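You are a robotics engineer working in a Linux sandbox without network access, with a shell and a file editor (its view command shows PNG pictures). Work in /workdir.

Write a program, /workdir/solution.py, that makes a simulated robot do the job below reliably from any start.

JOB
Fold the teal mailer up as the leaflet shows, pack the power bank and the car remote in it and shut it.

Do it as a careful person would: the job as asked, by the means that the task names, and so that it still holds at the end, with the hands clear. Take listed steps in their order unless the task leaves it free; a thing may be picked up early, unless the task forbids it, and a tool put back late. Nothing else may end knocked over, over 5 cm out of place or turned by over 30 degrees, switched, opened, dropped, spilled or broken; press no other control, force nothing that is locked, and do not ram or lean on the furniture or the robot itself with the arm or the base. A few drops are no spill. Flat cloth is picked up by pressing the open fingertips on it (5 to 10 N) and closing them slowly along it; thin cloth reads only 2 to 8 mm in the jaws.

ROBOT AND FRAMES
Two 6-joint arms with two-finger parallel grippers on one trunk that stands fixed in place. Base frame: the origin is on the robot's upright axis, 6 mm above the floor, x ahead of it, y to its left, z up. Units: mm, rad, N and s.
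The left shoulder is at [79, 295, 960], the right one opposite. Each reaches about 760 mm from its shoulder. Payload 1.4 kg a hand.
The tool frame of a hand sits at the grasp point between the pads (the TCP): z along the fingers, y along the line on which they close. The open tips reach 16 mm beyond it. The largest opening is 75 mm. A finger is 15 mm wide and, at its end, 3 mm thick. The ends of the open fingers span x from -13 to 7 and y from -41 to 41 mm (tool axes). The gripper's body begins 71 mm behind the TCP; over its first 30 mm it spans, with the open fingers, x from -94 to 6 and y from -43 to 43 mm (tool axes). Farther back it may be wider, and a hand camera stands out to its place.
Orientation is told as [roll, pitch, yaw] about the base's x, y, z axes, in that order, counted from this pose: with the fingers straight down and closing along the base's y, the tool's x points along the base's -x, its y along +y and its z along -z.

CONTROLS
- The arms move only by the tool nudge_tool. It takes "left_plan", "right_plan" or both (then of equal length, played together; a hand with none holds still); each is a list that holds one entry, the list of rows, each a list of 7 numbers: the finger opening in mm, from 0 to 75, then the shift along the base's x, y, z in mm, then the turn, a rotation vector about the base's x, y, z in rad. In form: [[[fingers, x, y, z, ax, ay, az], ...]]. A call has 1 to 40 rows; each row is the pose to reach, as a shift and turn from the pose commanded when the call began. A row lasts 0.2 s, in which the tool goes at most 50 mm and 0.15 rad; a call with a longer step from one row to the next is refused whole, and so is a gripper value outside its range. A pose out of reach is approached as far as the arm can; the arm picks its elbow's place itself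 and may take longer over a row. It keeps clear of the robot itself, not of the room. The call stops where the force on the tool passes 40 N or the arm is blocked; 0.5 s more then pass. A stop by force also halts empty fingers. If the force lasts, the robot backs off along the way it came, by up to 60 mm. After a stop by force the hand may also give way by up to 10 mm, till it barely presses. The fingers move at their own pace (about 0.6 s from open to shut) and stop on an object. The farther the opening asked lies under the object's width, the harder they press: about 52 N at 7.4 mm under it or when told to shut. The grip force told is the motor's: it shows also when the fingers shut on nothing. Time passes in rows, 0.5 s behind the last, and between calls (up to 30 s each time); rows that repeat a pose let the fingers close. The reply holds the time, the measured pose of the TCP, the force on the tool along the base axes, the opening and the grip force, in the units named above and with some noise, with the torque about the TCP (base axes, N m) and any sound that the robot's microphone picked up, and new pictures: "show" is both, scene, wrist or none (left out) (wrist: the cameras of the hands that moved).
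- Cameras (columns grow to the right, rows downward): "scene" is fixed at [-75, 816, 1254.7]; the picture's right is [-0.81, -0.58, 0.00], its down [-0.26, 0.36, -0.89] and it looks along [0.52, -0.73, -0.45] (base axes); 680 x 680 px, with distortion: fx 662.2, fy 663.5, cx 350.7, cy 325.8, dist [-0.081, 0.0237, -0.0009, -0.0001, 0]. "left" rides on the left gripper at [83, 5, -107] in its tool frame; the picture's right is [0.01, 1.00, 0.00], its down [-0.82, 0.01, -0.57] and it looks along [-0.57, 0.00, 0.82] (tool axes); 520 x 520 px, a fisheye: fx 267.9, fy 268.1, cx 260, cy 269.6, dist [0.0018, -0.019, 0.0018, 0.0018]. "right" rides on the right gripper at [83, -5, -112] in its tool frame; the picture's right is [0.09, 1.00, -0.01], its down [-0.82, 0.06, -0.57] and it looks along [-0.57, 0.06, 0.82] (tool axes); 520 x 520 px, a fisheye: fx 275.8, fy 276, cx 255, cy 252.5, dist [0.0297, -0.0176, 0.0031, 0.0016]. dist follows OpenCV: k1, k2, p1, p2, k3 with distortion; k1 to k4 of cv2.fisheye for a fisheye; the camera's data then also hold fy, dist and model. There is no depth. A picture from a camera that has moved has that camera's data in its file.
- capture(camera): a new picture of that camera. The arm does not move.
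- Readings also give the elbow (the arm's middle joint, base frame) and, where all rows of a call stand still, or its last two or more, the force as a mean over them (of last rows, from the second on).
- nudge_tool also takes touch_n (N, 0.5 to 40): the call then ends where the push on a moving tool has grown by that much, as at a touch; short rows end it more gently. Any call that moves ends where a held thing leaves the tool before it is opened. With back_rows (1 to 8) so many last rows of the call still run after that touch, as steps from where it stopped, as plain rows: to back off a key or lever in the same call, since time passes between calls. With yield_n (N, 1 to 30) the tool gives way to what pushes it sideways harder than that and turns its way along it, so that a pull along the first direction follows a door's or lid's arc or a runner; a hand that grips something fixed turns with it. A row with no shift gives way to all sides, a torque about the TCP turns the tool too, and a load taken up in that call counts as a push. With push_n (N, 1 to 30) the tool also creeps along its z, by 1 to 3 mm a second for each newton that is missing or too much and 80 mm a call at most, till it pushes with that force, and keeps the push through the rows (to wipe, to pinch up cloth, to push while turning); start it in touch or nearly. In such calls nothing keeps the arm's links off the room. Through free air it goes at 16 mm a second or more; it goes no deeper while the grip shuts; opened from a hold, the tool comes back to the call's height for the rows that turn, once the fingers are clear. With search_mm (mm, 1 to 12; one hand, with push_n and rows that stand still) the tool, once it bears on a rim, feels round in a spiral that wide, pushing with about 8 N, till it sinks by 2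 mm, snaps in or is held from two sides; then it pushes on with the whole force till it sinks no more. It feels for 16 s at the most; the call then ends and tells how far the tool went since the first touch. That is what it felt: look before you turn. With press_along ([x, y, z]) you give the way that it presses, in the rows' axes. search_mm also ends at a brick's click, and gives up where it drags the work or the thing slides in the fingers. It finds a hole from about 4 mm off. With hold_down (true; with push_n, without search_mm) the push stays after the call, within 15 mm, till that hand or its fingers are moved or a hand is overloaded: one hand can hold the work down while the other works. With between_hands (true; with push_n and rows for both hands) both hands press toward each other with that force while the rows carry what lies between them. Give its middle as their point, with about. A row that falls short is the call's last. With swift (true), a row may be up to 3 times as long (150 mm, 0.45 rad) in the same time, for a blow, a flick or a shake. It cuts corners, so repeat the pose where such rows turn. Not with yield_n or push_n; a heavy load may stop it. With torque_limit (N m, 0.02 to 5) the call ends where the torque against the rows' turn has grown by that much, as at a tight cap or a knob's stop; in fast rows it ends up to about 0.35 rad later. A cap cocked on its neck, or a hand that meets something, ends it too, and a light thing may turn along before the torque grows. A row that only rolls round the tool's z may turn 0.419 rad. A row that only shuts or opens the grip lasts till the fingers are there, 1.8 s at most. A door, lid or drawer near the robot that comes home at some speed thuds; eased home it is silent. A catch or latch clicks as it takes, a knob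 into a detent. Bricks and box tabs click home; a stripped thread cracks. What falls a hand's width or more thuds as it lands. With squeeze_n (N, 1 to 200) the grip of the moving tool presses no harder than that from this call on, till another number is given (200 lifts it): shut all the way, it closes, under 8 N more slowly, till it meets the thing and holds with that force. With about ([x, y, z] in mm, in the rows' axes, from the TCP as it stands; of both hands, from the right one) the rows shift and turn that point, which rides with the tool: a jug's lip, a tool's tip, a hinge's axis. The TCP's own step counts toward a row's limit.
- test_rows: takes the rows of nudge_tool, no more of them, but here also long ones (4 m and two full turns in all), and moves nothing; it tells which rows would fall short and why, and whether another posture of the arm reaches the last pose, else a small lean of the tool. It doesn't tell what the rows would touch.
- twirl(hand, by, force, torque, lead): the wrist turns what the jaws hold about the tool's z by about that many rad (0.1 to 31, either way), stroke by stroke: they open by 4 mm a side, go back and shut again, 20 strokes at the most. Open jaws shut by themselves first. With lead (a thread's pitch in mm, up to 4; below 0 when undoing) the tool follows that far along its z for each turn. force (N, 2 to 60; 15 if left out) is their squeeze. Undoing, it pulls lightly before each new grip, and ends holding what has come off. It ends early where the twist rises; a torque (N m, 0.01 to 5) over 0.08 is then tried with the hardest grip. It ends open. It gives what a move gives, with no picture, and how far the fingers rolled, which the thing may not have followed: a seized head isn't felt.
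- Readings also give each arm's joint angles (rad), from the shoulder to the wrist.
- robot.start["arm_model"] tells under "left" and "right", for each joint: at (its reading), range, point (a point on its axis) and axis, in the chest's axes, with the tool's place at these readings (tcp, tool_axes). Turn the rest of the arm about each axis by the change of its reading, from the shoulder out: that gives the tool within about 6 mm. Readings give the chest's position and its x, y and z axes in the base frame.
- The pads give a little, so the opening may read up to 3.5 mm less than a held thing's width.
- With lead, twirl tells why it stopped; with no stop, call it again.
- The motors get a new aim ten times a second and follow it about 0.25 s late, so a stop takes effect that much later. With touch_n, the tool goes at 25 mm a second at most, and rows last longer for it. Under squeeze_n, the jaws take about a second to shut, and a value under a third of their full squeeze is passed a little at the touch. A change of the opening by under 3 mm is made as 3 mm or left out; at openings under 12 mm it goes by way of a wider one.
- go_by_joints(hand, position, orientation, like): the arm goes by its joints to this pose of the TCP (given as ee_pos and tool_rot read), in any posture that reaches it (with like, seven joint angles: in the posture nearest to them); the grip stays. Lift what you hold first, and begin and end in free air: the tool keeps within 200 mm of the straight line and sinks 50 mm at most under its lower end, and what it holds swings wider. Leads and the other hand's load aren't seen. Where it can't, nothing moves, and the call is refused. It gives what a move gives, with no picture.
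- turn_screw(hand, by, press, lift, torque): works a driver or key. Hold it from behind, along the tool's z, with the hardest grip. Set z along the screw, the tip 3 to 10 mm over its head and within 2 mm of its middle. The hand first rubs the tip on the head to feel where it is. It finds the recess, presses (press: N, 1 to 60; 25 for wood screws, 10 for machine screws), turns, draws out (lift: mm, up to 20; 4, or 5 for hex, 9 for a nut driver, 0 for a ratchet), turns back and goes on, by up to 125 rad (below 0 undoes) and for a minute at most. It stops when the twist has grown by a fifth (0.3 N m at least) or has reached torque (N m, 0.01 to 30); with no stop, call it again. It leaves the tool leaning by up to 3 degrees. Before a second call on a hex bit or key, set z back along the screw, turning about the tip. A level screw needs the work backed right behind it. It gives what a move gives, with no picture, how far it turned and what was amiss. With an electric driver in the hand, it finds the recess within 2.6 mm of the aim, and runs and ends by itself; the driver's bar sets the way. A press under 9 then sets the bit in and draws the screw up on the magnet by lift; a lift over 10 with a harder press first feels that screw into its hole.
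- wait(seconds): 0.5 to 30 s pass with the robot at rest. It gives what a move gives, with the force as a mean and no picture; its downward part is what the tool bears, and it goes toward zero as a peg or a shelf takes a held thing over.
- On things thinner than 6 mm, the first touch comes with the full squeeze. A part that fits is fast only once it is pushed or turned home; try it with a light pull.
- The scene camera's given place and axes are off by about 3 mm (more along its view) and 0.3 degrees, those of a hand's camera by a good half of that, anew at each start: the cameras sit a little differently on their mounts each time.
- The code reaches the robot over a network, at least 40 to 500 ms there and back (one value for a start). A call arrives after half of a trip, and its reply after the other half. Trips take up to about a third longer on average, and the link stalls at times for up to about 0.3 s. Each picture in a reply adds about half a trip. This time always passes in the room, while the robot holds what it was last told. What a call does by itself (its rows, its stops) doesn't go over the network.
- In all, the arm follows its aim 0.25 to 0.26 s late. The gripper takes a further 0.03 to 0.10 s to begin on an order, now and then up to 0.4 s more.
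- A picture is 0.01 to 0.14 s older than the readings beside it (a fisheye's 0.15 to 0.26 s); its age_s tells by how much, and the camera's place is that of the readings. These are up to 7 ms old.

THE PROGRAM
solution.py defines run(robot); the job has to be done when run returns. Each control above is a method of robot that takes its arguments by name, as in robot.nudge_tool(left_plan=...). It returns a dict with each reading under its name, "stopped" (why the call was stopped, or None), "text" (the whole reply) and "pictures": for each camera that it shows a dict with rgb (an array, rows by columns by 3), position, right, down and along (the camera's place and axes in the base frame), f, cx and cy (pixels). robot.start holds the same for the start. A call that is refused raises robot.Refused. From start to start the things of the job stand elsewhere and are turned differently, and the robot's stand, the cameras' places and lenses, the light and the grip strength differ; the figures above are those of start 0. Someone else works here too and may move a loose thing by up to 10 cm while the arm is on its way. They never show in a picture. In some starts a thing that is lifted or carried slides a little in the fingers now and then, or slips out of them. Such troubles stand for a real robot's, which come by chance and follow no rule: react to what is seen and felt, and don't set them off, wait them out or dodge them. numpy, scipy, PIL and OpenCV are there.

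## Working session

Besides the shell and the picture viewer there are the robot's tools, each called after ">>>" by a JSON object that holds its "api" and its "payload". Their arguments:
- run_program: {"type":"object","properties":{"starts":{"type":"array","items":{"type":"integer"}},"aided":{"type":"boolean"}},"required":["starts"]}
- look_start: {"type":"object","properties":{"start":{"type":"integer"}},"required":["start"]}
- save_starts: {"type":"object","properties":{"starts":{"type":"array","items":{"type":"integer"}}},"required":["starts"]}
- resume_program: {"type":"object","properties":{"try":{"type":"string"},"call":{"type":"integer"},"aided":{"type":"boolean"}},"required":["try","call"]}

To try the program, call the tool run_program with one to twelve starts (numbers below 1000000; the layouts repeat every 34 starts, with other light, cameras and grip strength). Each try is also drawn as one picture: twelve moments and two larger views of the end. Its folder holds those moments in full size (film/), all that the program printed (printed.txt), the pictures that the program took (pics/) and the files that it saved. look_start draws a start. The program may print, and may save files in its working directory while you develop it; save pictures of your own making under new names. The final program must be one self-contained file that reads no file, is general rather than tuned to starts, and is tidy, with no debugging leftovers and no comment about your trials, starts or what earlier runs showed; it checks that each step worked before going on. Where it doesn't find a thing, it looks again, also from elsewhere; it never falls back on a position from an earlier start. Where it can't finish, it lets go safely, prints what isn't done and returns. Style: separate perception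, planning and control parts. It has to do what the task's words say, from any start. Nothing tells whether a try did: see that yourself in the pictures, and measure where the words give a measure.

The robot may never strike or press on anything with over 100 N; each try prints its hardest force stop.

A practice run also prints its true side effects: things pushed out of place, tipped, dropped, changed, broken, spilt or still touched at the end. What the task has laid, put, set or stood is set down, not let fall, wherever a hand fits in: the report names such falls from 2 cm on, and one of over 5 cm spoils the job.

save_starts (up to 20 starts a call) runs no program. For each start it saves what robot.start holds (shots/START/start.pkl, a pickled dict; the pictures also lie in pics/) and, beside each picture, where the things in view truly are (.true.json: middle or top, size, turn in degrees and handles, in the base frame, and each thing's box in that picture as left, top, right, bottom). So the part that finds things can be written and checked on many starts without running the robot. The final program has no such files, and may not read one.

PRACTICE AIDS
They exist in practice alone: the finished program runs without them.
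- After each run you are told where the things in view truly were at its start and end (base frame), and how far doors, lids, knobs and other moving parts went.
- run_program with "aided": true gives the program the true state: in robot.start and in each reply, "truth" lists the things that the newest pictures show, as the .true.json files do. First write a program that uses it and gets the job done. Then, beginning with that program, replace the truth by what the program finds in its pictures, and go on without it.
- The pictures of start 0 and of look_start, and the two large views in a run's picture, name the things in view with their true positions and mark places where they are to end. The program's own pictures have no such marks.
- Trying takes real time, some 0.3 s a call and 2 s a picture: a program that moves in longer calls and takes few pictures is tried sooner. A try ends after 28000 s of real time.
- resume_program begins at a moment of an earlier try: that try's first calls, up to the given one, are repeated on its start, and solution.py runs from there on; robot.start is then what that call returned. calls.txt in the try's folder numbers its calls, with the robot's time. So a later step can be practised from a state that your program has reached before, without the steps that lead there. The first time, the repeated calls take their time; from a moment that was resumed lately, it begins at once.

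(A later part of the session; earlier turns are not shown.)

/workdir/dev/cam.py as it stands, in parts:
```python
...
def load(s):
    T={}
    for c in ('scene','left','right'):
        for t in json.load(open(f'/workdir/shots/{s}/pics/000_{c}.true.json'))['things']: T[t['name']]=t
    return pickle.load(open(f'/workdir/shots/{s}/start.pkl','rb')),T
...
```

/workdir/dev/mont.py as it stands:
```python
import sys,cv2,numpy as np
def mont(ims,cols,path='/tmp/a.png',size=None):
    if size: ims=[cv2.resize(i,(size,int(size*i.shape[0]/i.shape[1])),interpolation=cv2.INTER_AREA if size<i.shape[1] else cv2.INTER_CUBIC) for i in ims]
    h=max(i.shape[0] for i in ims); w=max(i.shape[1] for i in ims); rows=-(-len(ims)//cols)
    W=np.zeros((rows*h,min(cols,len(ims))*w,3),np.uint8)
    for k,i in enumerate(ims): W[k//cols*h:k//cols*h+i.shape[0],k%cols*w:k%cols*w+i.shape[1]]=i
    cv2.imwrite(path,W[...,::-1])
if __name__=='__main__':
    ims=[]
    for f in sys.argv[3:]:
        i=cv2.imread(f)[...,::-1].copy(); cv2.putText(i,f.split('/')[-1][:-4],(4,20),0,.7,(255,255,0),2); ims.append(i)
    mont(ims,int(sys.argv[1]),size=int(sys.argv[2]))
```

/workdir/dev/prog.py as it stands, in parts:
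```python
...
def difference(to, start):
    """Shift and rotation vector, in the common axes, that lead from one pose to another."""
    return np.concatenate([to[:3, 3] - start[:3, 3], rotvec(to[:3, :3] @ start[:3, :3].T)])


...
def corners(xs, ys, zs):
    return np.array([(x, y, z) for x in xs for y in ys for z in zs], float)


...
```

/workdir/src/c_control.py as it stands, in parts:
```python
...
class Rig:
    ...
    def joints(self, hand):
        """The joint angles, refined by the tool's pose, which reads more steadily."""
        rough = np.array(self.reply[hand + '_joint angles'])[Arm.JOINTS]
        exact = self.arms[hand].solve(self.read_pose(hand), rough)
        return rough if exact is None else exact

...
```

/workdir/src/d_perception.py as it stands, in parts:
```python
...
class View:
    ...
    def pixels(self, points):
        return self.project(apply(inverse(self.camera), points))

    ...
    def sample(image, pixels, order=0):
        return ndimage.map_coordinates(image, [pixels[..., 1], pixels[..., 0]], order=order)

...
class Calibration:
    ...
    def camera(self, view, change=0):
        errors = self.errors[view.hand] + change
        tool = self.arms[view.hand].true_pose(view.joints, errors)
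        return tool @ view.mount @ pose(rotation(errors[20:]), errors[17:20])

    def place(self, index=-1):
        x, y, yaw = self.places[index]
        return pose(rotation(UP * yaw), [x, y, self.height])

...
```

View /tmp/a.png

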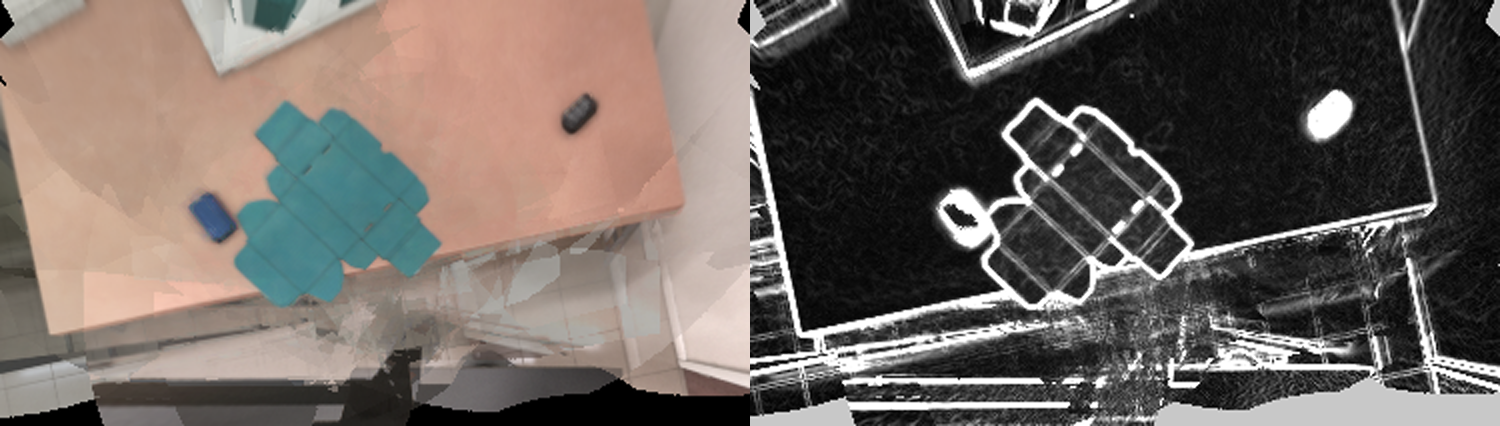

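>>> {"api": "run_program", "payload": {"starts": [1,15,19,22,30,31], "aided": true}}

```text
start 1: the program ran to its end; ended at 131 s after 83 calls; force stops 0; side effects: none; picture: runs/068_start1/film.png
truly, at the start (base frame, mm): teal mailer middle [518.0, -56.0, 743.0], turned 158.0 degrees; power bank middle [342.0, -346.0, 750.0], turned -149.0 degrees; teal mailer inside top [517.0, -60.0, 745.0], turned 158.0 degrees; car remote middle [591.0, 182.0, 750.0], turned -10.0 degrees; teal mailer right lid wing middle [367.0, -171.0, 743.0], turned to 0.0 degrees (shut 90.0, open 0.0); teal mailer right back ear middle [388.0, -91.0, 743.0], turned to 0.0 degrees (shut 90.0, open 0.0); teal mailer lid middle [459.0, -207.0, 743.0], turned to -0.0 degrees (shut 90.0, open 0.0); teal mailer tuck flap middle [431.0, -277.0, 743.0], turned to -0.0 degrees (shut 90.0, open 0.0); teal mailer back wall middle [488.0, -132.0, 743.0], turned to -0.0 degrees (shut 90.0, open 0.0); teal mailer right outer wall middle [409.0, -13.0, 743.0], turned to -0.0 degrees (shut 90.0, open 0.0); teal mailer right wall top middle [379.0, -1.0, 743.0], turned to 0.0 degrees (shut 90.0, open 0.0); teal mailer right inner wall middle [349.0, 10.0, 743.0], turned to 0.0 degrees (shut 90.0, open 0.0); teal mailer left lid wing middle [550.0, -243.0, 743.0], turned to 0.0 degrees (shut 90.0, open 0.0); teal mailer left back ear middle [589.0, -171.0, 743.0], turned to 0.0 degrees (shut 90.0, open 0.0); teal mailer right front ear middle [447.0, 58.0, 743.0], turned to -0.0 degrees (shut 90.0, open 0.0); teal mailer front wall middle [548.0, 19.0, 743.0], turned to 0.0 degrees (shut 90.0, open 0.0)
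truly, at the end (base frame, mm): teal mailer middle [518.0, -56.0, 743.0], turned 158.0 degrees; power bank middle [342.0, -346.0, 750.0], turned -149.0 degrees; teal mailer inside top [517.0, -60.0, 745.0], turned 158.0 degrees; car remote middle [591.0, 182.0, 750.0], turned -10.0 degrees; teal mailer tuck flap middle [431.0, -277.0, 743.0], turned to -0.0 degrees (shut 90.0, open 0.0); teal mailer right lid wing middle [367.0, -171.0, 743.0], turned to 0.0 degrees (shut 90.0, open 0.0); teal mailer lid middle [459.0, -207.0, 743.0], turned to -0.0 degrees (shut 90.0, open 0.0); teal mailer left lid wing middle [550.0, -243.0, 743.0], turned to 0.0 degrees (shut 90.0, open 0.0); teal mailer right back ear middle [388.0, -91.0, 743.0], turned to 0.0 degrees (shut 90.0, open 0.0); teal mailer back wall middle [488.0, -132.0, 743.0], turned to -0.0 degrees (shut 90.0, open 0.0); teal mailer right front ear middle [447.0, 58.0, 743.0], turned to -0.0 degrees (shut 90.0, open 0.0); teal mailer left back ear middle [589.0, -171.0, 743.0], turned to 0.0 degrees (shut 90.0, open 0.0); teal mailer right inner wall middle [349.0, 10.0, 743.0], turned to 0.0 degrees (shut 90.0, open 0.0); teal mailer right wall top middle [379.0, -1.0, 743.0], turned to 0.0 degrees (shut 90.0, open 0.0); teal mailer right outer wall middle [409.0, -13.0, 743.0], turned to -0.0 degrees (shut 90.0, open 0.0)
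truly, parts that move: teal mailer right lid wing turns from 90 (shut) to 0 (open) degrees: 0 at the start, 0 to 0 on the way, 0 at the end; teal mailer right back ear turns from 90 (shut) to 0 (open) degrees: 0 at the start, 0 to 0 on the way, 0 at the end; teal mailer lid turns from 90 (shut) to 0 (open) degrees: -0 at the start, -0 to -0 on the way, -0 at the end; teal mailer tuck flap turns from 90 (shut) to 0 (open) degrees: -0 at the start, -0 to -0 on the way, -0 at the end; teal mailer back wall turns from 90 (shut) to 0 (open) degrees: -0 at the start, -0 to -0 on the way, -0 at the end; teal mailer right outer wall turns from 90 (shut) to 0 (open) degrees: -0 at the start, -0 to -0 on the way, -0 at the end; teal mailer right wall top turns from 90 (shut) to 0 (open) degrees: 0 at the start, 0 to 0 on the way, 0 at the end; teal mailer right inner wall turns from 90 (shut) to 0 (open) degrees: 0 at the start, 0 to 0 on the way, 0 at the end

start 15: the program ran to its end; ended at 23 s after 16 calls; force stops 0; side effects: none; picture: runs/068_start15/film.png
truly, at the start (base frame, mm): teal mailer middle [307.0, 205.0, 735.0], turned 155.0 degrees; power bank middle [358.0, 375.0, 742.0], turned -124.0 degrees; teal mailer inside top [305.0, 202.0, 737.0], turned 155.0 degrees; car remote middle [547.0, -147.0, 742.0], turned -63.0 degrees; teal mailer right front ear middle [243.0, 323.0, 735.0], turned to -0.0 degrees (shut 90.0, open 0.0); teal mailer front wall middle [341.0, 279.0, 735.0], turned to 0.0 degrees (shut 90.0, open 0.0); teal mailer right outer wall middle [200.0, 255.0, 735.0], turned to -0.0 degrees (shut 90.0, open 0.0); teal mailer right wall top middle [171.0, 268.0, 735.0], turned to 0.0 degrees (shut 90.0,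 open 0.0); teal mailer right inner wall middle [142.0, 282.0, 735.0], turned to 0.0 degrees (shut 90.0, open 0.0); teal mailer left front ear middle [438.0, 232.0, 735.0], turned to -0.0 degrees (shut 90.0, open 0.0); teal mailer right back ear middle [175.0, 178.0, 735.0], turned to 0.0 degrees (shut 90.0, open 0.0); teal mailer back wall middle [272.0, 131.0, 735.0], turned to -0.0 degrees (shut 90.0, open 0.0); teal mailer left outer wall middle [413.0, 156.0, 735.0], turned to -0.0 degrees (shut 90.0, open 0.0); teal mailer left wall top middle [443.0, 142.0, 735.0], turned to 0.0 degrees (shut 90.0, open 0.0); teal mailer left back ear middle [371.0, 87.0, 735.0], turned to 0.0 degrees (shut 90.0, open 0.0); teal mailer left inner wall middle [472.0, 129.0, 735.0], turned to 0.0 degrees (shut 90.0, open 0.0)
truly, at the end (base frame, mm): teal mailer middle [307.0, 205.0, 735.0], turned 155.0 degrees; power bank middle [358.0, 375.0, 742.0], turned -124.0 degrees; teal mailer inside top [305.0, 202.0, 737.0], turned 155.0 degrees; car remote middle [547.0, -147.0, 742.0], turned -63.0 degrees; teal mailer right outer wall middle [200.0, 255.0, 735.0], turned to -0.0 degrees (shut 90.0, open 0.0); teal mailer right back ear middle [175.0, 178.0, 735.0], turned to 0.0 degrees (shut 90.0, open 0.0); teal mailer right wall top middle [171.0, 268.0, 735.0], turned to 0.0 degrees (shut 90.0, open 0.0); teal mailer back wall middle [272.0, 131.0, 735.0], turned to -0.0 degrees (shut 90.0, open 0.0); teal mailer right inner wall middle [142.0, 282.0, 735.0], turned to 0.0 degrees (shut 90.0, open 0.0); teal mailer right front ear middle [243.0, 323.0, 735.0], turned to -0.0 degrees (shut 90.0, open 0.0); teal mailer right lid wing middle [150.0, 100.0, 735.0], turned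 to 0.0 degrees (shut 90.0, open 0.0); teal mailer front wall middle [341.0, 279.0, 735.0], turned to 0.0 degrees (shut 90.0, open 0.0); teal mailer lid middle [239.0, 59.0, 735.0], turned to -0.0 degrees (shut 90.0, open 0.0); teal mailer left back ear middle [371.0, 87.0, 735.0], turned to 0.0 degrees (shut 90.0, open 0.0); teal mailer left outer wall middle [413.0, 156.0, 735.0], turned to -0.0 degrees (shut 90.0, open 0.0); teal mailer left front ear middle [438.0, 232.0, 735.0], turned to -0.0 degrees (shut 90.0, open 0.0)
truly, parts that move: teal mailer right front ear turns from 90 (shut) to 0 (open) degrees: -0 at the start, -0 to -0 on the way, -0 at the end; teal mailer front wall turns from 90 (shut) to 0 (open) degrees: 0 at the start, 0 to 0 on the way, 0 at the end; teal mailer right outer wall turns from 90 (shut) to 0 (open) degrees: -0 at the start, -0 to -0 on the way, -0 at the end; teal mailer right wall top turns from 90 (shut) to 0 (open) degrees: 0 at the start, 0 to 0 on the way, 0 at the end; teal mailer right inner wall turns from 90 (shut) to 0 (open) degrees: 0 at the start, 0 to 0 on the way, 0 at the end; teal mailer left front ear turns from 90 (shut) to 0 (open) degrees: -0 at the start, -0 to -0 on the way, -0 at the end; teal mailer right back ear turns from 90 (shut) to 0 (open) degrees: 0 at the start, 0 to 0 on the way, 0 at the end; teal mailer back wall turns from 90 (shut) to 0 (open) degrees: -0 at the start, -0 to -0 on the way, -0 at the end

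start 19: the program ran to its end; ended at 158 s after 83 calls; force stops 0; side effects: none; picture: runs/068_start19/film.png
truly, at the start (base frame, mm): teal mailer middle [393.0, 123.0, 746.0], turned -116.0 degrees; power bank middle [560.0, -249.0, 753.0], turned -36.0 degrees; teal mailer inside top [397.0, 121.0, 748.0], turned -116.0 degrees; car remote middle [273.0, 292.0, 753.0], turned -99.0 degrees; teal mailer right inner wall middle [314.0, -40.0, 746.0], turned to 0.0 degrees (shut 90.0, open 0.0); teal mailer right wall top middle [327.0, -12.0, 746.0], turned to 0.0 degrees (shut 90.0, open 0.0); teal mailer right outer wall middle [342.0, 17.0, 746.0], turned to -0.0 degrees (shut 90.0, open 0.0); teal mailer right back ear middle [418.0, -9.0, 746.0], turned to 0.0 degrees (shut 90.0, open 0.0); teal mailer right front ear middle [274.0, 61.0, 746.0], turned to -0.0 degrees (shut 90.0, open 0.0); teal mailer right lid wing middle [496.0, -36.0, 746.0], turned to 0.0 degrees (shut 90.0, open 0.0); teal mailer left front ear middle [368.0, 255.0, 746.0], turned to -0.0 degrees (shut 90.0, open 0.0); teal mailer front wall middle [320.0, 159.0, 746.0], turned to 0.0 degrees (shut 90.0, open 0.0); teal mailer left outer wall middle [445.0, 229.0, 746.0], turned to -0.0 degrees (shut 90.0, open 0.0); teal mailer back wall middle [466.0, 87.0, 746.0], turned to -0.0 degrees (shut 90.0, open 0.0); teal mailer left wall top middle [459.0, 258.0, 746.0], turned to 0.0 degrees (shut 90.0, open 0.0); teal mailer left inner wall middle [473.0, 286.0, 746.0], turned to 0.0 degrees (shut 90.0, open 0.0)
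truly, at the end (base frame, mm): teal mailer middle [393.0, 123.0, 746.0], turned -116.0 degrees; power bank middle [560.0, -249.0, 753.0], turned -36.0 degrees; teal mailer inside top [397.0, 121.0, 748.0], turned -116.0 degrees; car remote middle [273.0, 292.0, 753.0], turned -99.0 degrees; teal mailer left front ear middle [368.0, 255.0, 746.0], turned to -0.0 degrees (shut 90.0, open 0.0); teal mailer left inner wall middle [473.0, 286.0, 746.0], turned to 0.0 degrees (shut 90.0, open 0.0); teal mailer left wall top middle [459.0, 258.0, 746.0], turned to 0.0 degrees (shut 90.0, open 0.0); teal mailer left outer wall middle [445.0, 229.0, 746.0], turned to -0.0 degrees (shut 90.0, open 0.0); teal mailer front wall middle [320.0, 159.0, 746.0], turned to 0.0 degrees (shut 90.0, open 0.0); teal mailer left back ear middle [512.0, 185.0, 746.0], turned to 0.0 degrees (shut 90.0, open 0.0); teal mailer right front ear middle [274.0, 61.0, 746.0], turned to -0.0 degrees (shut 90.0, open 0.0); teal mailer right inner wall middle [314.0, -40.0, 746.0], turned to 0.0 degrees (shut 90.0, open 0.0); teal mailer back wall middle [466.0, 87.0, 746.0], turned to -0.0 degrees (shut 90.0, open 0.0); teal mailer right wall top middle [327.0, -12.0, 746.0], turned to 0.0 degrees (shut 90.0, open 0.0); teal mailer right outer wall middle [342.0, 17.0, 746.0], turned to -0.0 degrees (shut 90.0, open 0.0); teal mailer left lid wing middle [582.0, 140.0, 746.0], turned to 0.0 degrees (shut 90.0, open 0.0)
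truly, parts that move: teal mailer right inner wall turns from 90 (shut) to 0 (open) degrees: 0 at the start, 0 to 0 on the way, 0 at the end; teal mailer right wall top turns from 90 (shut) to 0 (open) degrees: 0 at the start, 0 to 0 on the way, 0 at the end; teal mailer right outer wall turns from 90 (shut) to 0 (open) degrees: -0 at the start, -0 to -0 on the way, -0 at the end; teal mailer right back ear turns from 90 (shut) to 0 (open) degrees: 0 at the start, 0 to 0 on the way, 0 at the end; teal mailer right front ear turns from 90 (shut) to 0 (open) degrees: -0 at the start, -0 to -0 on the way, -0 at the end; teal mailer right lid wing turns from 90 (shut) to 0 (open) degrees: 0 at the start, 0 to 0 on the way, 0 at the end; teal mailer left front ear turns from 90 (shut) to 0 (open) degrees: -0 at the start, -0 to -0 on the way, -0 at the end; teal mailer front wall turns from 90 (shut) to 0 (open) degrees: 0 at the start, 0 to 0 on the way, 0 at the end

start 22: the program ran to its end; ended at 133 s after 83 calls; force stops 0; side effects: none; picture: runs/068_start22/film.png
truly, at the start (base frame, mm): teal mailer middle [383.0, -29.0, 732.0], turned -91.0 degrees; power bank middle [547.0, -272.0, 738.0], turned 104.0 degrees; teal mailer inside top [387.0, -30.0, 734.0], turned -91.0 degrees; car remote middle [282.0, 168.0, 739.0], turned 119.0 degrees; teal mailer left front ear middle [304.0, 79.0, 732.0], turned to -0.0 degrees (shut 90.0, open 0.0); teal mailer left outer wall middle [384.0, 88.0, 732.0], turned to -0.0 degrees (shut 90.0, open 0.0); teal mailer left wall top middle [385.0, 120.0, 732.0], turned to 0.0 degrees (shut 90.0, open 0.0); teal mailer front wall middle [302.0, -29.0, 732.0], turned to 0.0 degrees (shut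 90.0, open 0.0); teal mailer left inner wall middle [385.0, 152.0, 732.0], turned to 0.0 degrees (shut 90.0, open 0.0); teal mailer left back ear middle [464.0, 77.0, 732.0], turned to 0.0 degrees (shut 90.0, open 0.0); teal mailer back wall middle [465.0, -30.0, 732.0], turned to -0.0 degrees (shut 90.0, open 0.0); teal mailer right front ear middle [302.0, -136.0, 732.0], turned to -0.0 degrees (shut 90.0, open 0.0); teal mailer right outer wall middle [382.0, -147.0, 732.0], turned to -0.0 degrees (shut 90.0, open 0.0); teal mailer left lid wing middle [546.0, 67.0, 732.0], turned to 0.0 degrees (shut 90.0, open 0.0); teal mailer lid middle [545.0, -31.0, 732.0], turned to -0.0 degrees (shut 90.0, open 0.0); teal mailer right back ear middle [462.0, -138.0, 732.0], turned to 0.0 degrees (shut 90.0, open 0.0)
truly, at the end (base frame, mm): teal mailer middle [383.0, -29.0, 732.0], turned -91.0 degrees; power bank middle [547.0, -272.0, 738.0], turned 104.0 degrees; teal mailer inside top [387.0, -30.0, 734.0], turned -91.0 degrees; car remote middle [282.0, 168.0, 739.0], turned 119.0 degrees; teal mailer right inner wall middle [381.0, -211.0, 732.0], turned to 0.0 degrees (shut 90.0, open 0.0); teal mailer right wall top middle [381.0, -179.0, 732.0], turned to 0.0 degrees (shut 90.0, open 0.0); teal mailer right front ear middle [302.0, -136.0, 732.0], turned to -0.0 degrees (shut 90.0, open 0.0); teal mailer right outer wall middle [382.0, -147.0, 732.0], turned to -0.0 degrees (shut 90.0, open 0.0); teal mailer left inner wall middle [385.0, 152.0, 732.0], turned to 0.0 degrees (shut 90.0, open 0.0); teal mailer left wall top middle [385.0, 120.0, 732.0], turned to 0.0 degrees (shut 90.0, open 0.0); teal mailer right back ear middle [462.0, -138.0, 732.0], turned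 to 0.0 degrees (shut 90.0, open 0.0); teal mailer left front ear middle [304.0, 79.0, 732.0], turned to -0.0 degrees (shut 90.0, open 0.0); teal mailer left outer wall middle [384.0, 88.0, 732.0], turned to -0.0 degrees (shut 90.0, open 0.0); teal mailer right lid wing middle [544.0, -129.0, 732.0], turned to 0.0 degrees (shut 90.0, open 0.0); teal mailer front wall middle [302.0, -29.0, 732.0], turned to 0.0 degrees (shut 90.0, open 0.0); teal mailer left back ear middle [464.0, 77.0, 732.0], turned to 0.0 degrees (shut 90.0, open 0.0)
truly, parts that move: teal mailer left front ear turns from 90 (shut) to 0 (open) degrees: -0 at the start, -0 to -0 on the way, -0 at the end; teal mailer left outer wall turns from 90 (shut) to 0 (open) degrees: -0 at the start, -0 to -0 on the way, -0 at the end; teal mailer left wall top turns from 90 (shut) to 0 (open) degrees: 0 at the start, 0 to 0 on the way, 0 at the end; teal mailer front wall turns from 90 (shut) to 0 (open) degrees: 0 at the start, 0 to 0 on the way, 0 at the end; teal mailer left inner wall turns from 90 (shut) to 0 (open) degrees: 0 at the start, 0 to 0 on the way, 0 at the end; teal mailer left back ear turns from 90 (shut) to 0 (open) degrees: 0 at the start, 0 to 0 on the way, 0 at the end; teal mailer back wall turns from 90 (shut) to 0 (open) degrees: -0 at the start, -0 to -0 on the way, -0 at the end; teal mailer right front ear turns from 90 (shut) to 0 (open) degrees: -0 at the start, -0 to -0 on the way, -0 at the end

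start 30: the program ran to its end; ended at 121 s after 77 calls; force stops 0; side effects: none; picture: runs/068_start30/film.png
truly, at the start (base frame, mm): teal mailer middle [313.0, 40.0, 737.0], turned -96.0 degrees; power bank middle [409.0, -264.0, 743.0], turned -106.0 degrees; teal mailer inside top [317.0, 40.0, 738.0], turned -96.0 degrees; car remote middle [449.0, 328.0, 743.0], turned -91.0 degrees; teal mailer left inner wall middle [332.0, 221.0, 737.0], turned to 0.0 degrees (shut 90.0, open 0.0); teal mailer right inner wall middle [293.0, -140.0, 737.0], turned to 0.0 degrees (shut 90.0, open 0.0); teal mailer left wall top middle [329.0, 189.0, 737.0], turned to 0.0 degrees (shut 90.0, open 0.0); teal mailer right wall top middle [297.0, -109.0, 737.0], turned to 0.0 degrees (shut 90.0, open 0.0); teal mailer left outer wall middle [325.0, 157.0, 737.0], turned to -0.0 degrees (shut 90.0, open 0.0)
truly, at the end (base frame, mm): teal mailer middle [313.0, 40.0, 737.0], turned -96.0 degrees; power bank middle [409.0, -264.0, 743.0], turned -106.0 degrees; teal mailer inside top [317.0, 40.0, 738.0], turned -96.0 degrees; car remote middle [449.0, 328.0, 743.0], turned -91.0 degrees; teal mailer left inner wall middle [332.0, 221.0, 737.0], turned to 0.0 degrees (shut 90.0, open 0.0); teal mailer left wall top middle [329.0, 189.0, 737.0], turned to 0.0 degrees (shut 90.0, open 0.0); teal mailer left outer wall middle [325.0, 157.0, 737.0], turned to -0.0 degrees (shut 90.0, open 0.0); teal mailer left front ear middle [244.0, 156.0, 737.0], turned to -0.0 degrees (shut 90.0, open 0.0); teal mailer right inner wall middle [293.0, -140.0, 737.0], turned to 0.0 degrees (shut 90.0, open 0.0); teal mailer left back ear middle [404.0,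 139.0, 737.0], turned to 0.0 degrees (shut 90.0, open 0.0); teal mailer right wall top middle [297.0, -109.0, 737.0], turned to 0.0 degrees (shut 90.0, open 0.0); teal mailer right outer wall middle [300.0, -77.0, 737.0], turned to -0.0 degrees (shut 90.0, open 0.0); teal mailer right back ear middle [381.0, -75.0, 737.0], turned to 0.0 degrees (shut 90.0, open 0.0); teal mailer left lid wing middle [484.0, 121.0, 737.0], turned to 0.0 degrees (shut 90.0, open 0.0); teal mailer right front ear middle [222.0, -58.0, 737.0], turned to -0.0 degrees (shut 90.0, open 0.0); teal mailer front wall middle [232.0, 49.0, 737.0], turned to 0.0 degrees (shut 90.0, open 0.0)
truly, parts that move: teal mailer left inner wall turns from 90 (shut) to 0 (open) degrees: 0 at the start, 0 to 0 on the way, 0 at the end; teal mailer right inner wall turns from 90 (shut) to 0 (open) degrees: 0 at the start, 0 to 0 on the way, 0 at the end; teal mailer left wall top turns from 90 (shut) to 0 (open) degrees: 0 at the start, 0 to 0 on the way, 0 at the end; teal mailer right wall top turns from 90 (shut) to 0 (open) degrees: 0 at the start, 0 to 0 on the way, 0 at the end; teal mailer left outer wall turns from 90 (shut) to 0 (open) degrees: -0 at the start, -0 to -0 on the way, -0 at the end; teal mailer left front ear turns from 90 (shut) to 0 (open) degrees: -0 at the start, -0 to -0 on the way, -0 at the end; teal mailer left back ear turns from 90 (shut) to 0 (open) degrees: 0 at the start, 0 to 0 on the way, 0 at the end; teal mailer right outer wall turns from 90 (shut) to 0 (open) degrees: -0 at the start, -0 to -0 on the way, -0 at the end

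start 31: the program ran to its end; ended at 133 s after 79 calls; force stops 0; side effects: none; picture: runs/068_start31/film.png
truly, at the start (base frame, mm): teal mailer middle [395.0, 73.0, 750.0], turned -41.0 degrees; power bank middle [298.0, 537.0, 757.0], turned 26.0 degrees; teal mailer inside top [398.0, 76.0, 752.0], turned -41.0 degrees; car remote middle [407.0, -184.0, 757.0], turned 139.0 degrees; teal mailer front wall middle [342.0, 12.0, 750.0], turned to 0.0 degrees (shut 90.0, open 0.0); teal mailer left front ear middle [261.0, 83.0, 750.0], turned to -0.0 degrees (shut 90.0, open 0.0); teal mailer right front ear middle [425.0, -58.0, 750.0], turned to -0.0 degrees (shut 90.0, open 0.0); teal mailer left outer wall middle [306.0, 150.0, 750.0], turned to -0.0 degrees (shut 90.0, open 0.0); teal mailer right outer wall middle [484.0, -3.0, 750.0], turned to -0.0 degrees (shut 90.0, open 0.0); teal mailer left wall top middle [282.0, 171.0, 750.0], turned to 0.0 degrees (shut 90.0, open 0.0); teal mailer right wall top middle [509.0, -25.0, 750.0], turned to 0.0 degrees (shut 90.0, open 0.0); teal mailer left inner wall middle [258.0, 192.0, 750.0], turned to 0.0 degrees (shut 90.0, open 0.0); teal mailer back wall middle [449.0, 135.0, 750.0], turned to -0.0 degrees (shut 90.0, open 0.0); teal mailer right inner wall middle [533.0, -45.0, 750.0], turned to 0.0 degrees (shut 90.0, open 0.0); teal mailer left back ear middle [366.0, 204.0, 750.0], turned to 0.0 degrees (shut 90.0, open 0.0); teal mailer right back ear middle [529.0, 63.0, 750.0], turned to 0.0 degrees (shut 90.0, open 0.0)
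truly, at the end (base frame, mm): teal mailer middle [395.0, 73.0, 750.0], turned -41.0 degrees; power bank middle [298.0, 537.0, 757.0], turned 26.0 degrees; teal mailer inside top [398.0, 76.0, 752.0], turned -41.0 degrees; car remote middle [407.0, -184.0, 757.0], turned 139.0 degrees; teal mailer left lid wing middle [427.0, 260.0, 750.0], turned to 0.0 degrees (shut 90.0, open 0.0); teal mailer left back ear middle [366.0, 204.0, 750.0], turned to 0.0 degrees (shut 90.0, open 0.0); teal mailer left inner wall middle [258.0, 192.0, 750.0], turned to 0.0 degrees (shut 90.0, open 0.0); teal mailer left wall top middle [282.0, 171.0, 750.0], turned to 0.0 degrees (shut 90.0, open 0.0); teal mailer left outer wall middle [306.0, 150.0, 750.0], turned to -0.0 degrees (shut 90.0, open 0.0); teal mailer lid middle [501.0, 196.0, 750.0], turned to -0.0 degrees (shut 90.0, open 0.0); teal mailer tuck flap middle [550.0, 253.0, 750.0], turned to -0.0 degrees (shut 90.0, open 0.0); teal mailer back wall middle [449.0, 135.0, 750.0], turned to -0.0 degrees (shut 90.0, open 0.0); teal mailer left front ear middle [261.0, 83.0, 750.0], turned to -0.0 degrees (shut 90.0, open 0.0); teal mailer right front ear middle [425.0, -58.0, 750.0], turned to -0.0 degrees (shut 90.0, open 0.0); teal mailer right lid wing middle [575.0, 132.0, 750.0], turned to 0.0 degrees (shut 90.0, open 0.0); teal mailer front wall middle [342.0, 12.0, 750.0], turned to 0.0 degrees (shut 90.0, open 0.0)
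truly, parts that move: teal mailer front wall turns from 90 (shut) to 0 (open) degrees: 0 at the start, 0 to 0 on the way, 0 at the end; teal mailer left front ear turns from 90 (shut) to 0 (open) degrees: -0 at the start, -0 to -0 on the way, -0 at the end; teal mailer right front ear turns from 90 (shut) to 0 (open) degrees: -0 at the start, -0 to -0 on the way, -0 at the end; teal mailer left outer wall turns from 90 (shut) to 0 (open) degrees: -0 at the start, -0 to -0 on the way, -0 at the end; teal mailer right outer wall turns from 90 (shut) to 0 (open) degrees: -0 at the start, -0 to -0 on the way, -0 at the end; teal mailer left wall top turns from 90 (shut) to 0 (open) degrees: 0 at the start, 0 to 0 on the way, 0 at the end; teal mailer right wall top turns from 90 (shut) to 0 (open) degrees: 0 at the start, 0 to 0 on the way, 0 at the end; teal mailer left inner wall turns from 90 (shut) to 0 (open) degrees: 0 at the start, 0 to 0 on the way, 0 at the end
```

```bash
cd /workdir; grep -h "   >\|FAIL\|CRASH" runs/06[89]*/log.txt runs/07*/log.txt; python3 dev/t7.py runs/06[89]* runs/07* | grep -v "^  [lr] "
```

```text
   > 16 left hand out of reach, approached as far as the arm can: row 2 (row 2: the arm would meet the robot's body; short by 10.0 mm and 0.017 rad)
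== FAILED Halted left hand out of reach, approached as far as the arm can row 2 (row 2: the arm would meet the robot's body; short by 10.0 mm and 0.017 rad)
runs/068_start1 37 [array([526.4, -49.1, 159.4])] 742.3 [518.0, -56.0, 743.0] 158.0
   tip [2.6 1.  0.2 1.3 0.4 0.5 0.3 1.  0.7 1.3 0.8 0.7 0.9 1.9 0.3 0.6 3.5]
   chi [3.3 2.2 0.9 2.8 1.2 1.2 1.  2.6 1.4 2.5 1.8 1.6 1.8 3.3 1.1 1.2 2.3]
   tip [3.6 3.1 2.4 0.3 1.2 4.  1.6 0.2 1.1 1.2 3.  1.  0.4 0.4 1.7 1.1 0.8 1.  1.6 1.1]
   chi [2.6 3.  3.6 0.9 2.3 9.  3.9 0.8 2.2 3.5 6.1 1.7 1.6 1.2 3.5 2.  1.3 2.  3.2 2.3]grep: runs/07*/log.txt: No such file or directory
Traceback (most recent call last):
  File "/workdir/dev/t7.py", line 6, in <module>
    job,_,_,ang,things=pickle.load(open(glob.glob(d+'/state_1_*')[0],'rb')); C=job.eyes.calibration
                                        ~~~~~~~~~~~~~~~~~~~~~~~~~^^^
IndexError: list index out of range
```

View /tmp/a.png

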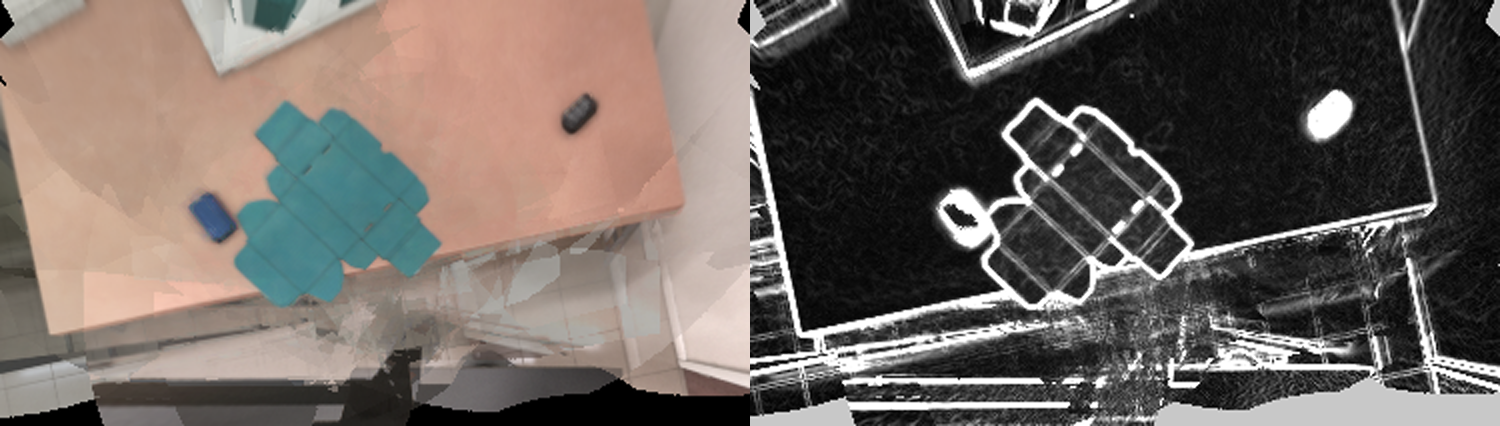

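```bash
cd /workdir && python3 dev/t7.py runs/068_start{1,19,22,30,31} | grep -v "^  [lr] "
```

```text
runs/068_start1 37 [array([526.4, -49.1, 159.4])] 742.3 [518.0, -56.0, 743.0] 158.0
   tip [2.6 1.  0.2 1.3 0.4 0.5 0.3 1.  0.7 1.3 0.8 0.7 0.9 1.9 0.3 0.6 3.5]
   chi [3.3 2.2 0.9 2.8 1.2 1.2 1.  2.6 1.4 2.5 1.8 1.6 1.8 3.3 1.1 1.2 2.3]
   tip [3.6 3.1 2.4 0.3 1.2 4.  1.6 0.2 1.1 1.2 3.  1.  0.4 0.4 1.7 1.1 0.8 1.  1.6 1.1]
   chi [2.6 3.  3.6 0.9 2.3 9.  3.9 0.8 2.2 3.5 6.1 1.7 1.6 1.2 3.5 2.  1.3 2.  3.2 2.3]
runs/068_start19 38 [array([ 402.5,  112.9, -116.6]), array([ 378.7,  127.6, -115.8])] 745.2 [393.0, 123.0, 746.0] -116.0
   tip [2.  2.1 1.9 1.2 0.7 0.7 0.7 0.4 1.1 0.6 1.  2.  0.7 0.5 1.4 0.8 1.1 0.3 0.5 1.3]
   chi [1.1 1.4 2.3 2.1 0.9 1.2 1.9 1.2 2.  1.2 2.4 3.4 1.5 1.2 2.4 1.6 1.8 0.8 1.  1.5]
   tip [3.1 0.6 1.2 4.5 1.5 0.6 0.7 1.6 6.  0.7 0.4 1.2 1.1 0.6 1.1 0.4 1.8 1.3]
   chi [ 4.   1.6  2.   8.8  3.1  1.5  1.4  4.2 13.1  2.1  1.5  2.8  2.1  2.6  2.2  1.   3.2  2. ]
runs/068_start22 35 [array([401.4, -30.1, -91.2]), array([375.7, -27.5, -90.6])] 733.3 [383.0, -29.0, 732.0] -91.0
   tip [1.1 1.3 1.7 4.  1.3 0.2 2.6 0.4 1.3 0.4 0.7 2.9 1.2 0.9 0.9 2.2 1.8]
   chi [1.2 2.2 2.5 7.6 3.3 1.8 3.7 1.8 3.1 2.1 2.2 6.1 3.3 1.9 2.  4.8 2.9]
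   tip [1.7 0.9 0.6 0.6 0.4 0.4 0.6 0.5 0.6 0.8 0.6 0.4 0.7 0.4 1.1 0.4 0.8 1.2]
   chi [2.4 1.8 2.1 2.2 1.2 0.8 1.3 1.3 1.6 2.1 1.6 1.  2.1 1.2 1.7 0.9 1.4 1.5]
runs/068_start30 32 [array([309.3,  42.6, -95.9])] 738.6 [313.0, 40.0, 737.0] -96.0
   tip [0.8 1.6 0.5 0.5 0.9 0.5 0.5 0.6 1.7 0.4 0.8 0.5 0.6 0.4 0.7]
   chi [1.2 3.2 1.  1.5 2.2 2.1 1.1 1.5 2.7 0.8 2.  1.  1.9 1.3 0.9]
   tip [1.5 1.3 0.8 1.1 0.6 0.6 0.5 0.3 1.3 0.7 0.5 0.4 0.8 0.9 0.4 0.8 1.1]
   chi [2.7 2.2 1.6 2.5 2.3 1.5 1.2 0.6 2.8 1.9 2.1 1.3 1.9 2.2 1.5 1.5 1.5]
runs/068_start31 35 [array([392.8,  74.4, -40.8])] 752.0 [395.0, 73.0, 750.0] -41.0
   tip [2.1 1.9 2.4 1.  0.8 0.7 1.  1.5 0.7 0.6 0.7 0.7 0.8 0.8 0.4 0.9 0.4 0.9]
   chi [2.8 1.6 3.2 2.2 1.2 1.4 2.2 2.4 2.  1.3 1.9 1.9 1.7 2.2 1.5 2.5 1.4 1.5]
   tip [7.  0.6 1.4 0.9 0.9 1.2 0.6 0.8 0.6 0.2 0.9 0.5 0.1 0.7 0.4 0.4 1. ]
   chi [3.1 1.8 2.3 1.8 2.  2.4 1.4 2.2 1.5 0.6 1.6 1.4 0.8 1.6 1.3 1.1 1.2]
```

View /tmp/a.png

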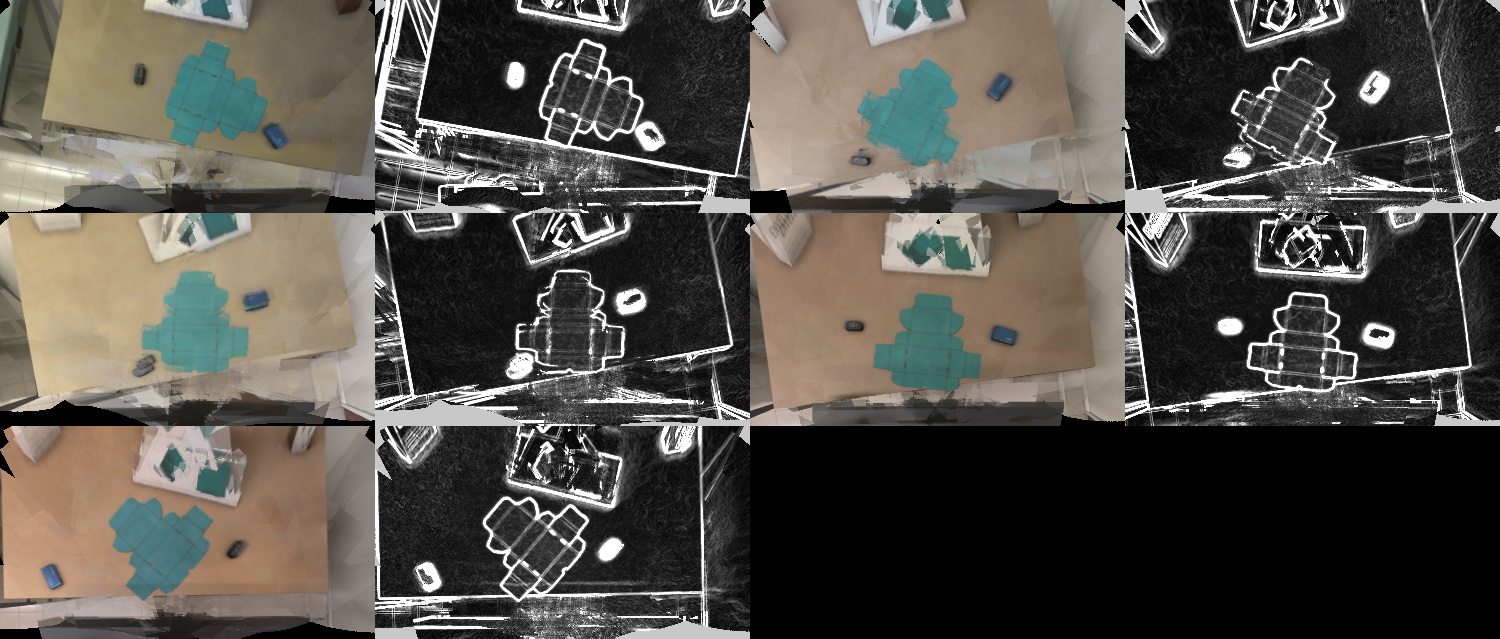

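```bash
cd /workdir && cat > dev/t8.py <<'EOF'
import sys; sys.path.insert(0,'/workdir/dev')
from wrap import *
np.set_printoptions(precision=2)
for d in sys.argv[1:]:
    job=pickle.load(open(glob.glob(d+'/state_1_*')[0],'rb'))[0]; C=job.eyes.calibration
    for v,s,w,i in C.sightings:
        A=job.rig.arms[v.hand]; f=lambda ch:w@difference(C.camera(v,ch)@s,C.place(i)); r=f(0)
        if np.linalg.norm(r)<4.5: continue
        J=np.array([(f(np.eye(23)[k]*1e-5)-r)*1e5 for k in range(6)]).T
        one=[(round(float(np.degrees(-j@r/(j@j))),2),round(float(np.linalg.norm(r-j*(j@r)/(j@j))),1)) for j in J.T]
        k=job.views.index(v)
        print(d[-7:],v.hand[0],k,'chi %.1f'%np.linalg.norm(r),one,'lean',np.degrees(np.pi-v.joints[1:4].sum()).round(),'dq',(v.joints-job.views[k-1].joints))
EOF
python3 dev/t8.py runs/067* runs/068_start{1,19,22,30,31}; sed -n 24,36p runs/068_start19/log.txt
```

```text
start28 l 16 chi 6.1 [(-0.01, 6.1), (0.01, 6.1), (0.07, 6.0), (0.01, 6.1), (0.16, 5.9), (0.18, 5.9)] lean 67.0 dq [ 0.53 -0.36  1.5  -2.33  0.85  0.11]
_start1 r 25 chi 9.0 [(0.12, 8.8), (0.22, 8.1), (-0.1, 8.9), (-0.62, 5.9), (0.04, 9.0), (-0.16, 8.9)] lean 5.0 dq [-0.15  0.62 -0.53 -0.13 -0.01 -0.05]
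_start1 r 30 chi 6.1 [(-0.1, 5.8), (0.11, 5.8), (-0.13, 5.8), (-0.42, 4.0), (0.26, 5.6), (-0.31, 5.4)] lean -4.0 dq [ 0.1   0.15 -0.07 -0.09 -0.    1.32]
start19 r 25 chi 8.8 [(0.36, 6.6), (-0.01, 8.8), (0.21, 8.5), (0.4, 7.7), (-0.46, 7.8), (0.42, 8.0)] lean 14.0 dq [ 0.27  0.76 -0.84  0.02 -0.02 -0.07]
start19 r 30 chi 13.1 [(0.3, 11.9), (0.33, 11.7), (0.77, 9.4), (0.69, 10.7), (-0.32, 12.8), (0.57, 12.1)] lean 5.0 dq [ 0.09  0.2  -0.19 -0.01 -0.01  1.31]
start22 l 5 chi 7.6 [(-0.35, 5.0), (0.05, 7.6), (-0.14, 7.4), (-0.32, 6.7), (0.38, 6.9), (-0.1, 7.6)] lean 4.0 dq [ 0.12  0.64 -0.55 -0.13 -0.01 -0.06]
start22 l 14 chi 6.1 [(-0.03, 6.0), (0.0, 6.1), (-0.25, 5.1), (-0.39, 4.2), (0.15, 5.9), (-0.26, 5.6)] lean -4.0 dq [-0.24  0.9  -1.58  1.74 -0.7  -0.24]
start22 l 18 chi 4.8 [(0.1, 4.5), (-0.09, 4.4), (-0.01, 4.8), (0.12, 4.6), (-0.0, 4.8), (0.1, 4.7)] lean 5.0 dq [-0.04  0.4  -1.14  1.34 -0.08  0.08]
43 survey+5 r e[ 1  1 -1] F[ 0 -3 -1] o75/0 |393 123 y-116|
45 survey+5 r e[0 0 0] F[-1 -1 -1] o75/0 |393 123 y-116|
47 survey+5 r e[0 1 1] F[-1  1  1] o75/0 |393 123 y-116|
49 survey+5 r e[0 0 1] F[ 2 -1 -1] o75/0 |393 123 y-116|
51 survey+5 r e[0 0 1] F[ 2 -1  0] o75/0 |393 123 y-116|
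53 survey+10 r e[-1  0  1] F[ 2 -1  0] o75/0 |393 123 y-116|
55 survey+10 r e[ 1  0 -1] F[-4  0  1] o75/0 |393 123 y-116|
57 survey+10 r e[ 1  0 -1] F[-1  1 -2] o75/0 |393 123 y-116|
59 survey+10 r e[-1  1  0] F[ 1 -1  0] o75/0 |393 123 y-116|
61 survey+10 r e[0 1 0] F[ 4 -3 -1] o75/0 |393 123 y-116|
63 survey+10 r e[ 0  0 -1] F[-2  2  0] o75/0 |393 123 y-116|
65 survey+10 r e[ 0 -1  0] F[-2  0  1] o75/0 |393 123 y-116|
67 survey+10 r e[ 1  0 -1] F[-2  0  0] o75/0 |393 123 y-116|
```

```bash
cd /workdir && cat > dev/t9.py <<'EOF'
import sys; sys.path.insert(0,'/workdir/dev')
from wrap import *
from mont import mont
ims=[]
for d in sys.argv[1:]:
    job,_,_,ang,things=pickle.load(open(glob.glob(d+'/state_1_*')[0],'rb'))
    for n in ('power bank','car remote'):
        c=np.array(things[n]['centre']); print(things[n]['size'],end=' ')
        vs=sorted([v for v in job.views if v.sample(v.clear,v.pixels(c+corners((-40,40),(-40,40),(0,)))).all()],key=lambda v:np.linalg.norm(v.camera[:3,3]-c))
        for v in vs[:3]:
            w=int(130*270/np.linalg.norm(v.camera[:3,3]-c)); raw=cv2.imdecode(v.png,1)
            ims.append(cv2.resize(cv2.getRectSubPix(raw,(w,w),tuple(v.pixels(c))),(250,250),interpolation=cv2.INTER_CUBIC))
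mont(ims,6)
EOF
python3 dev/t9.py runs/067* runs/068_start{1,19,22,30,31}
```

```text
[88.0, 52.0, 15.0] [73.0, 36.0, 16.0] [90.0, 53.0, 16.0] [72.0, 36.0, 17.0] [96.0, 56.0, 17.0] [67.0, 33.0, 16.0] [92.0, 54.0, 15.0] [73.0, 36.0, 16.0] [95.0, 56.0, 16.0] [69.0, 34.0, 15.0] [89.0, 52.0, 16.0] [73.0, 37.0, 16.0] 
```

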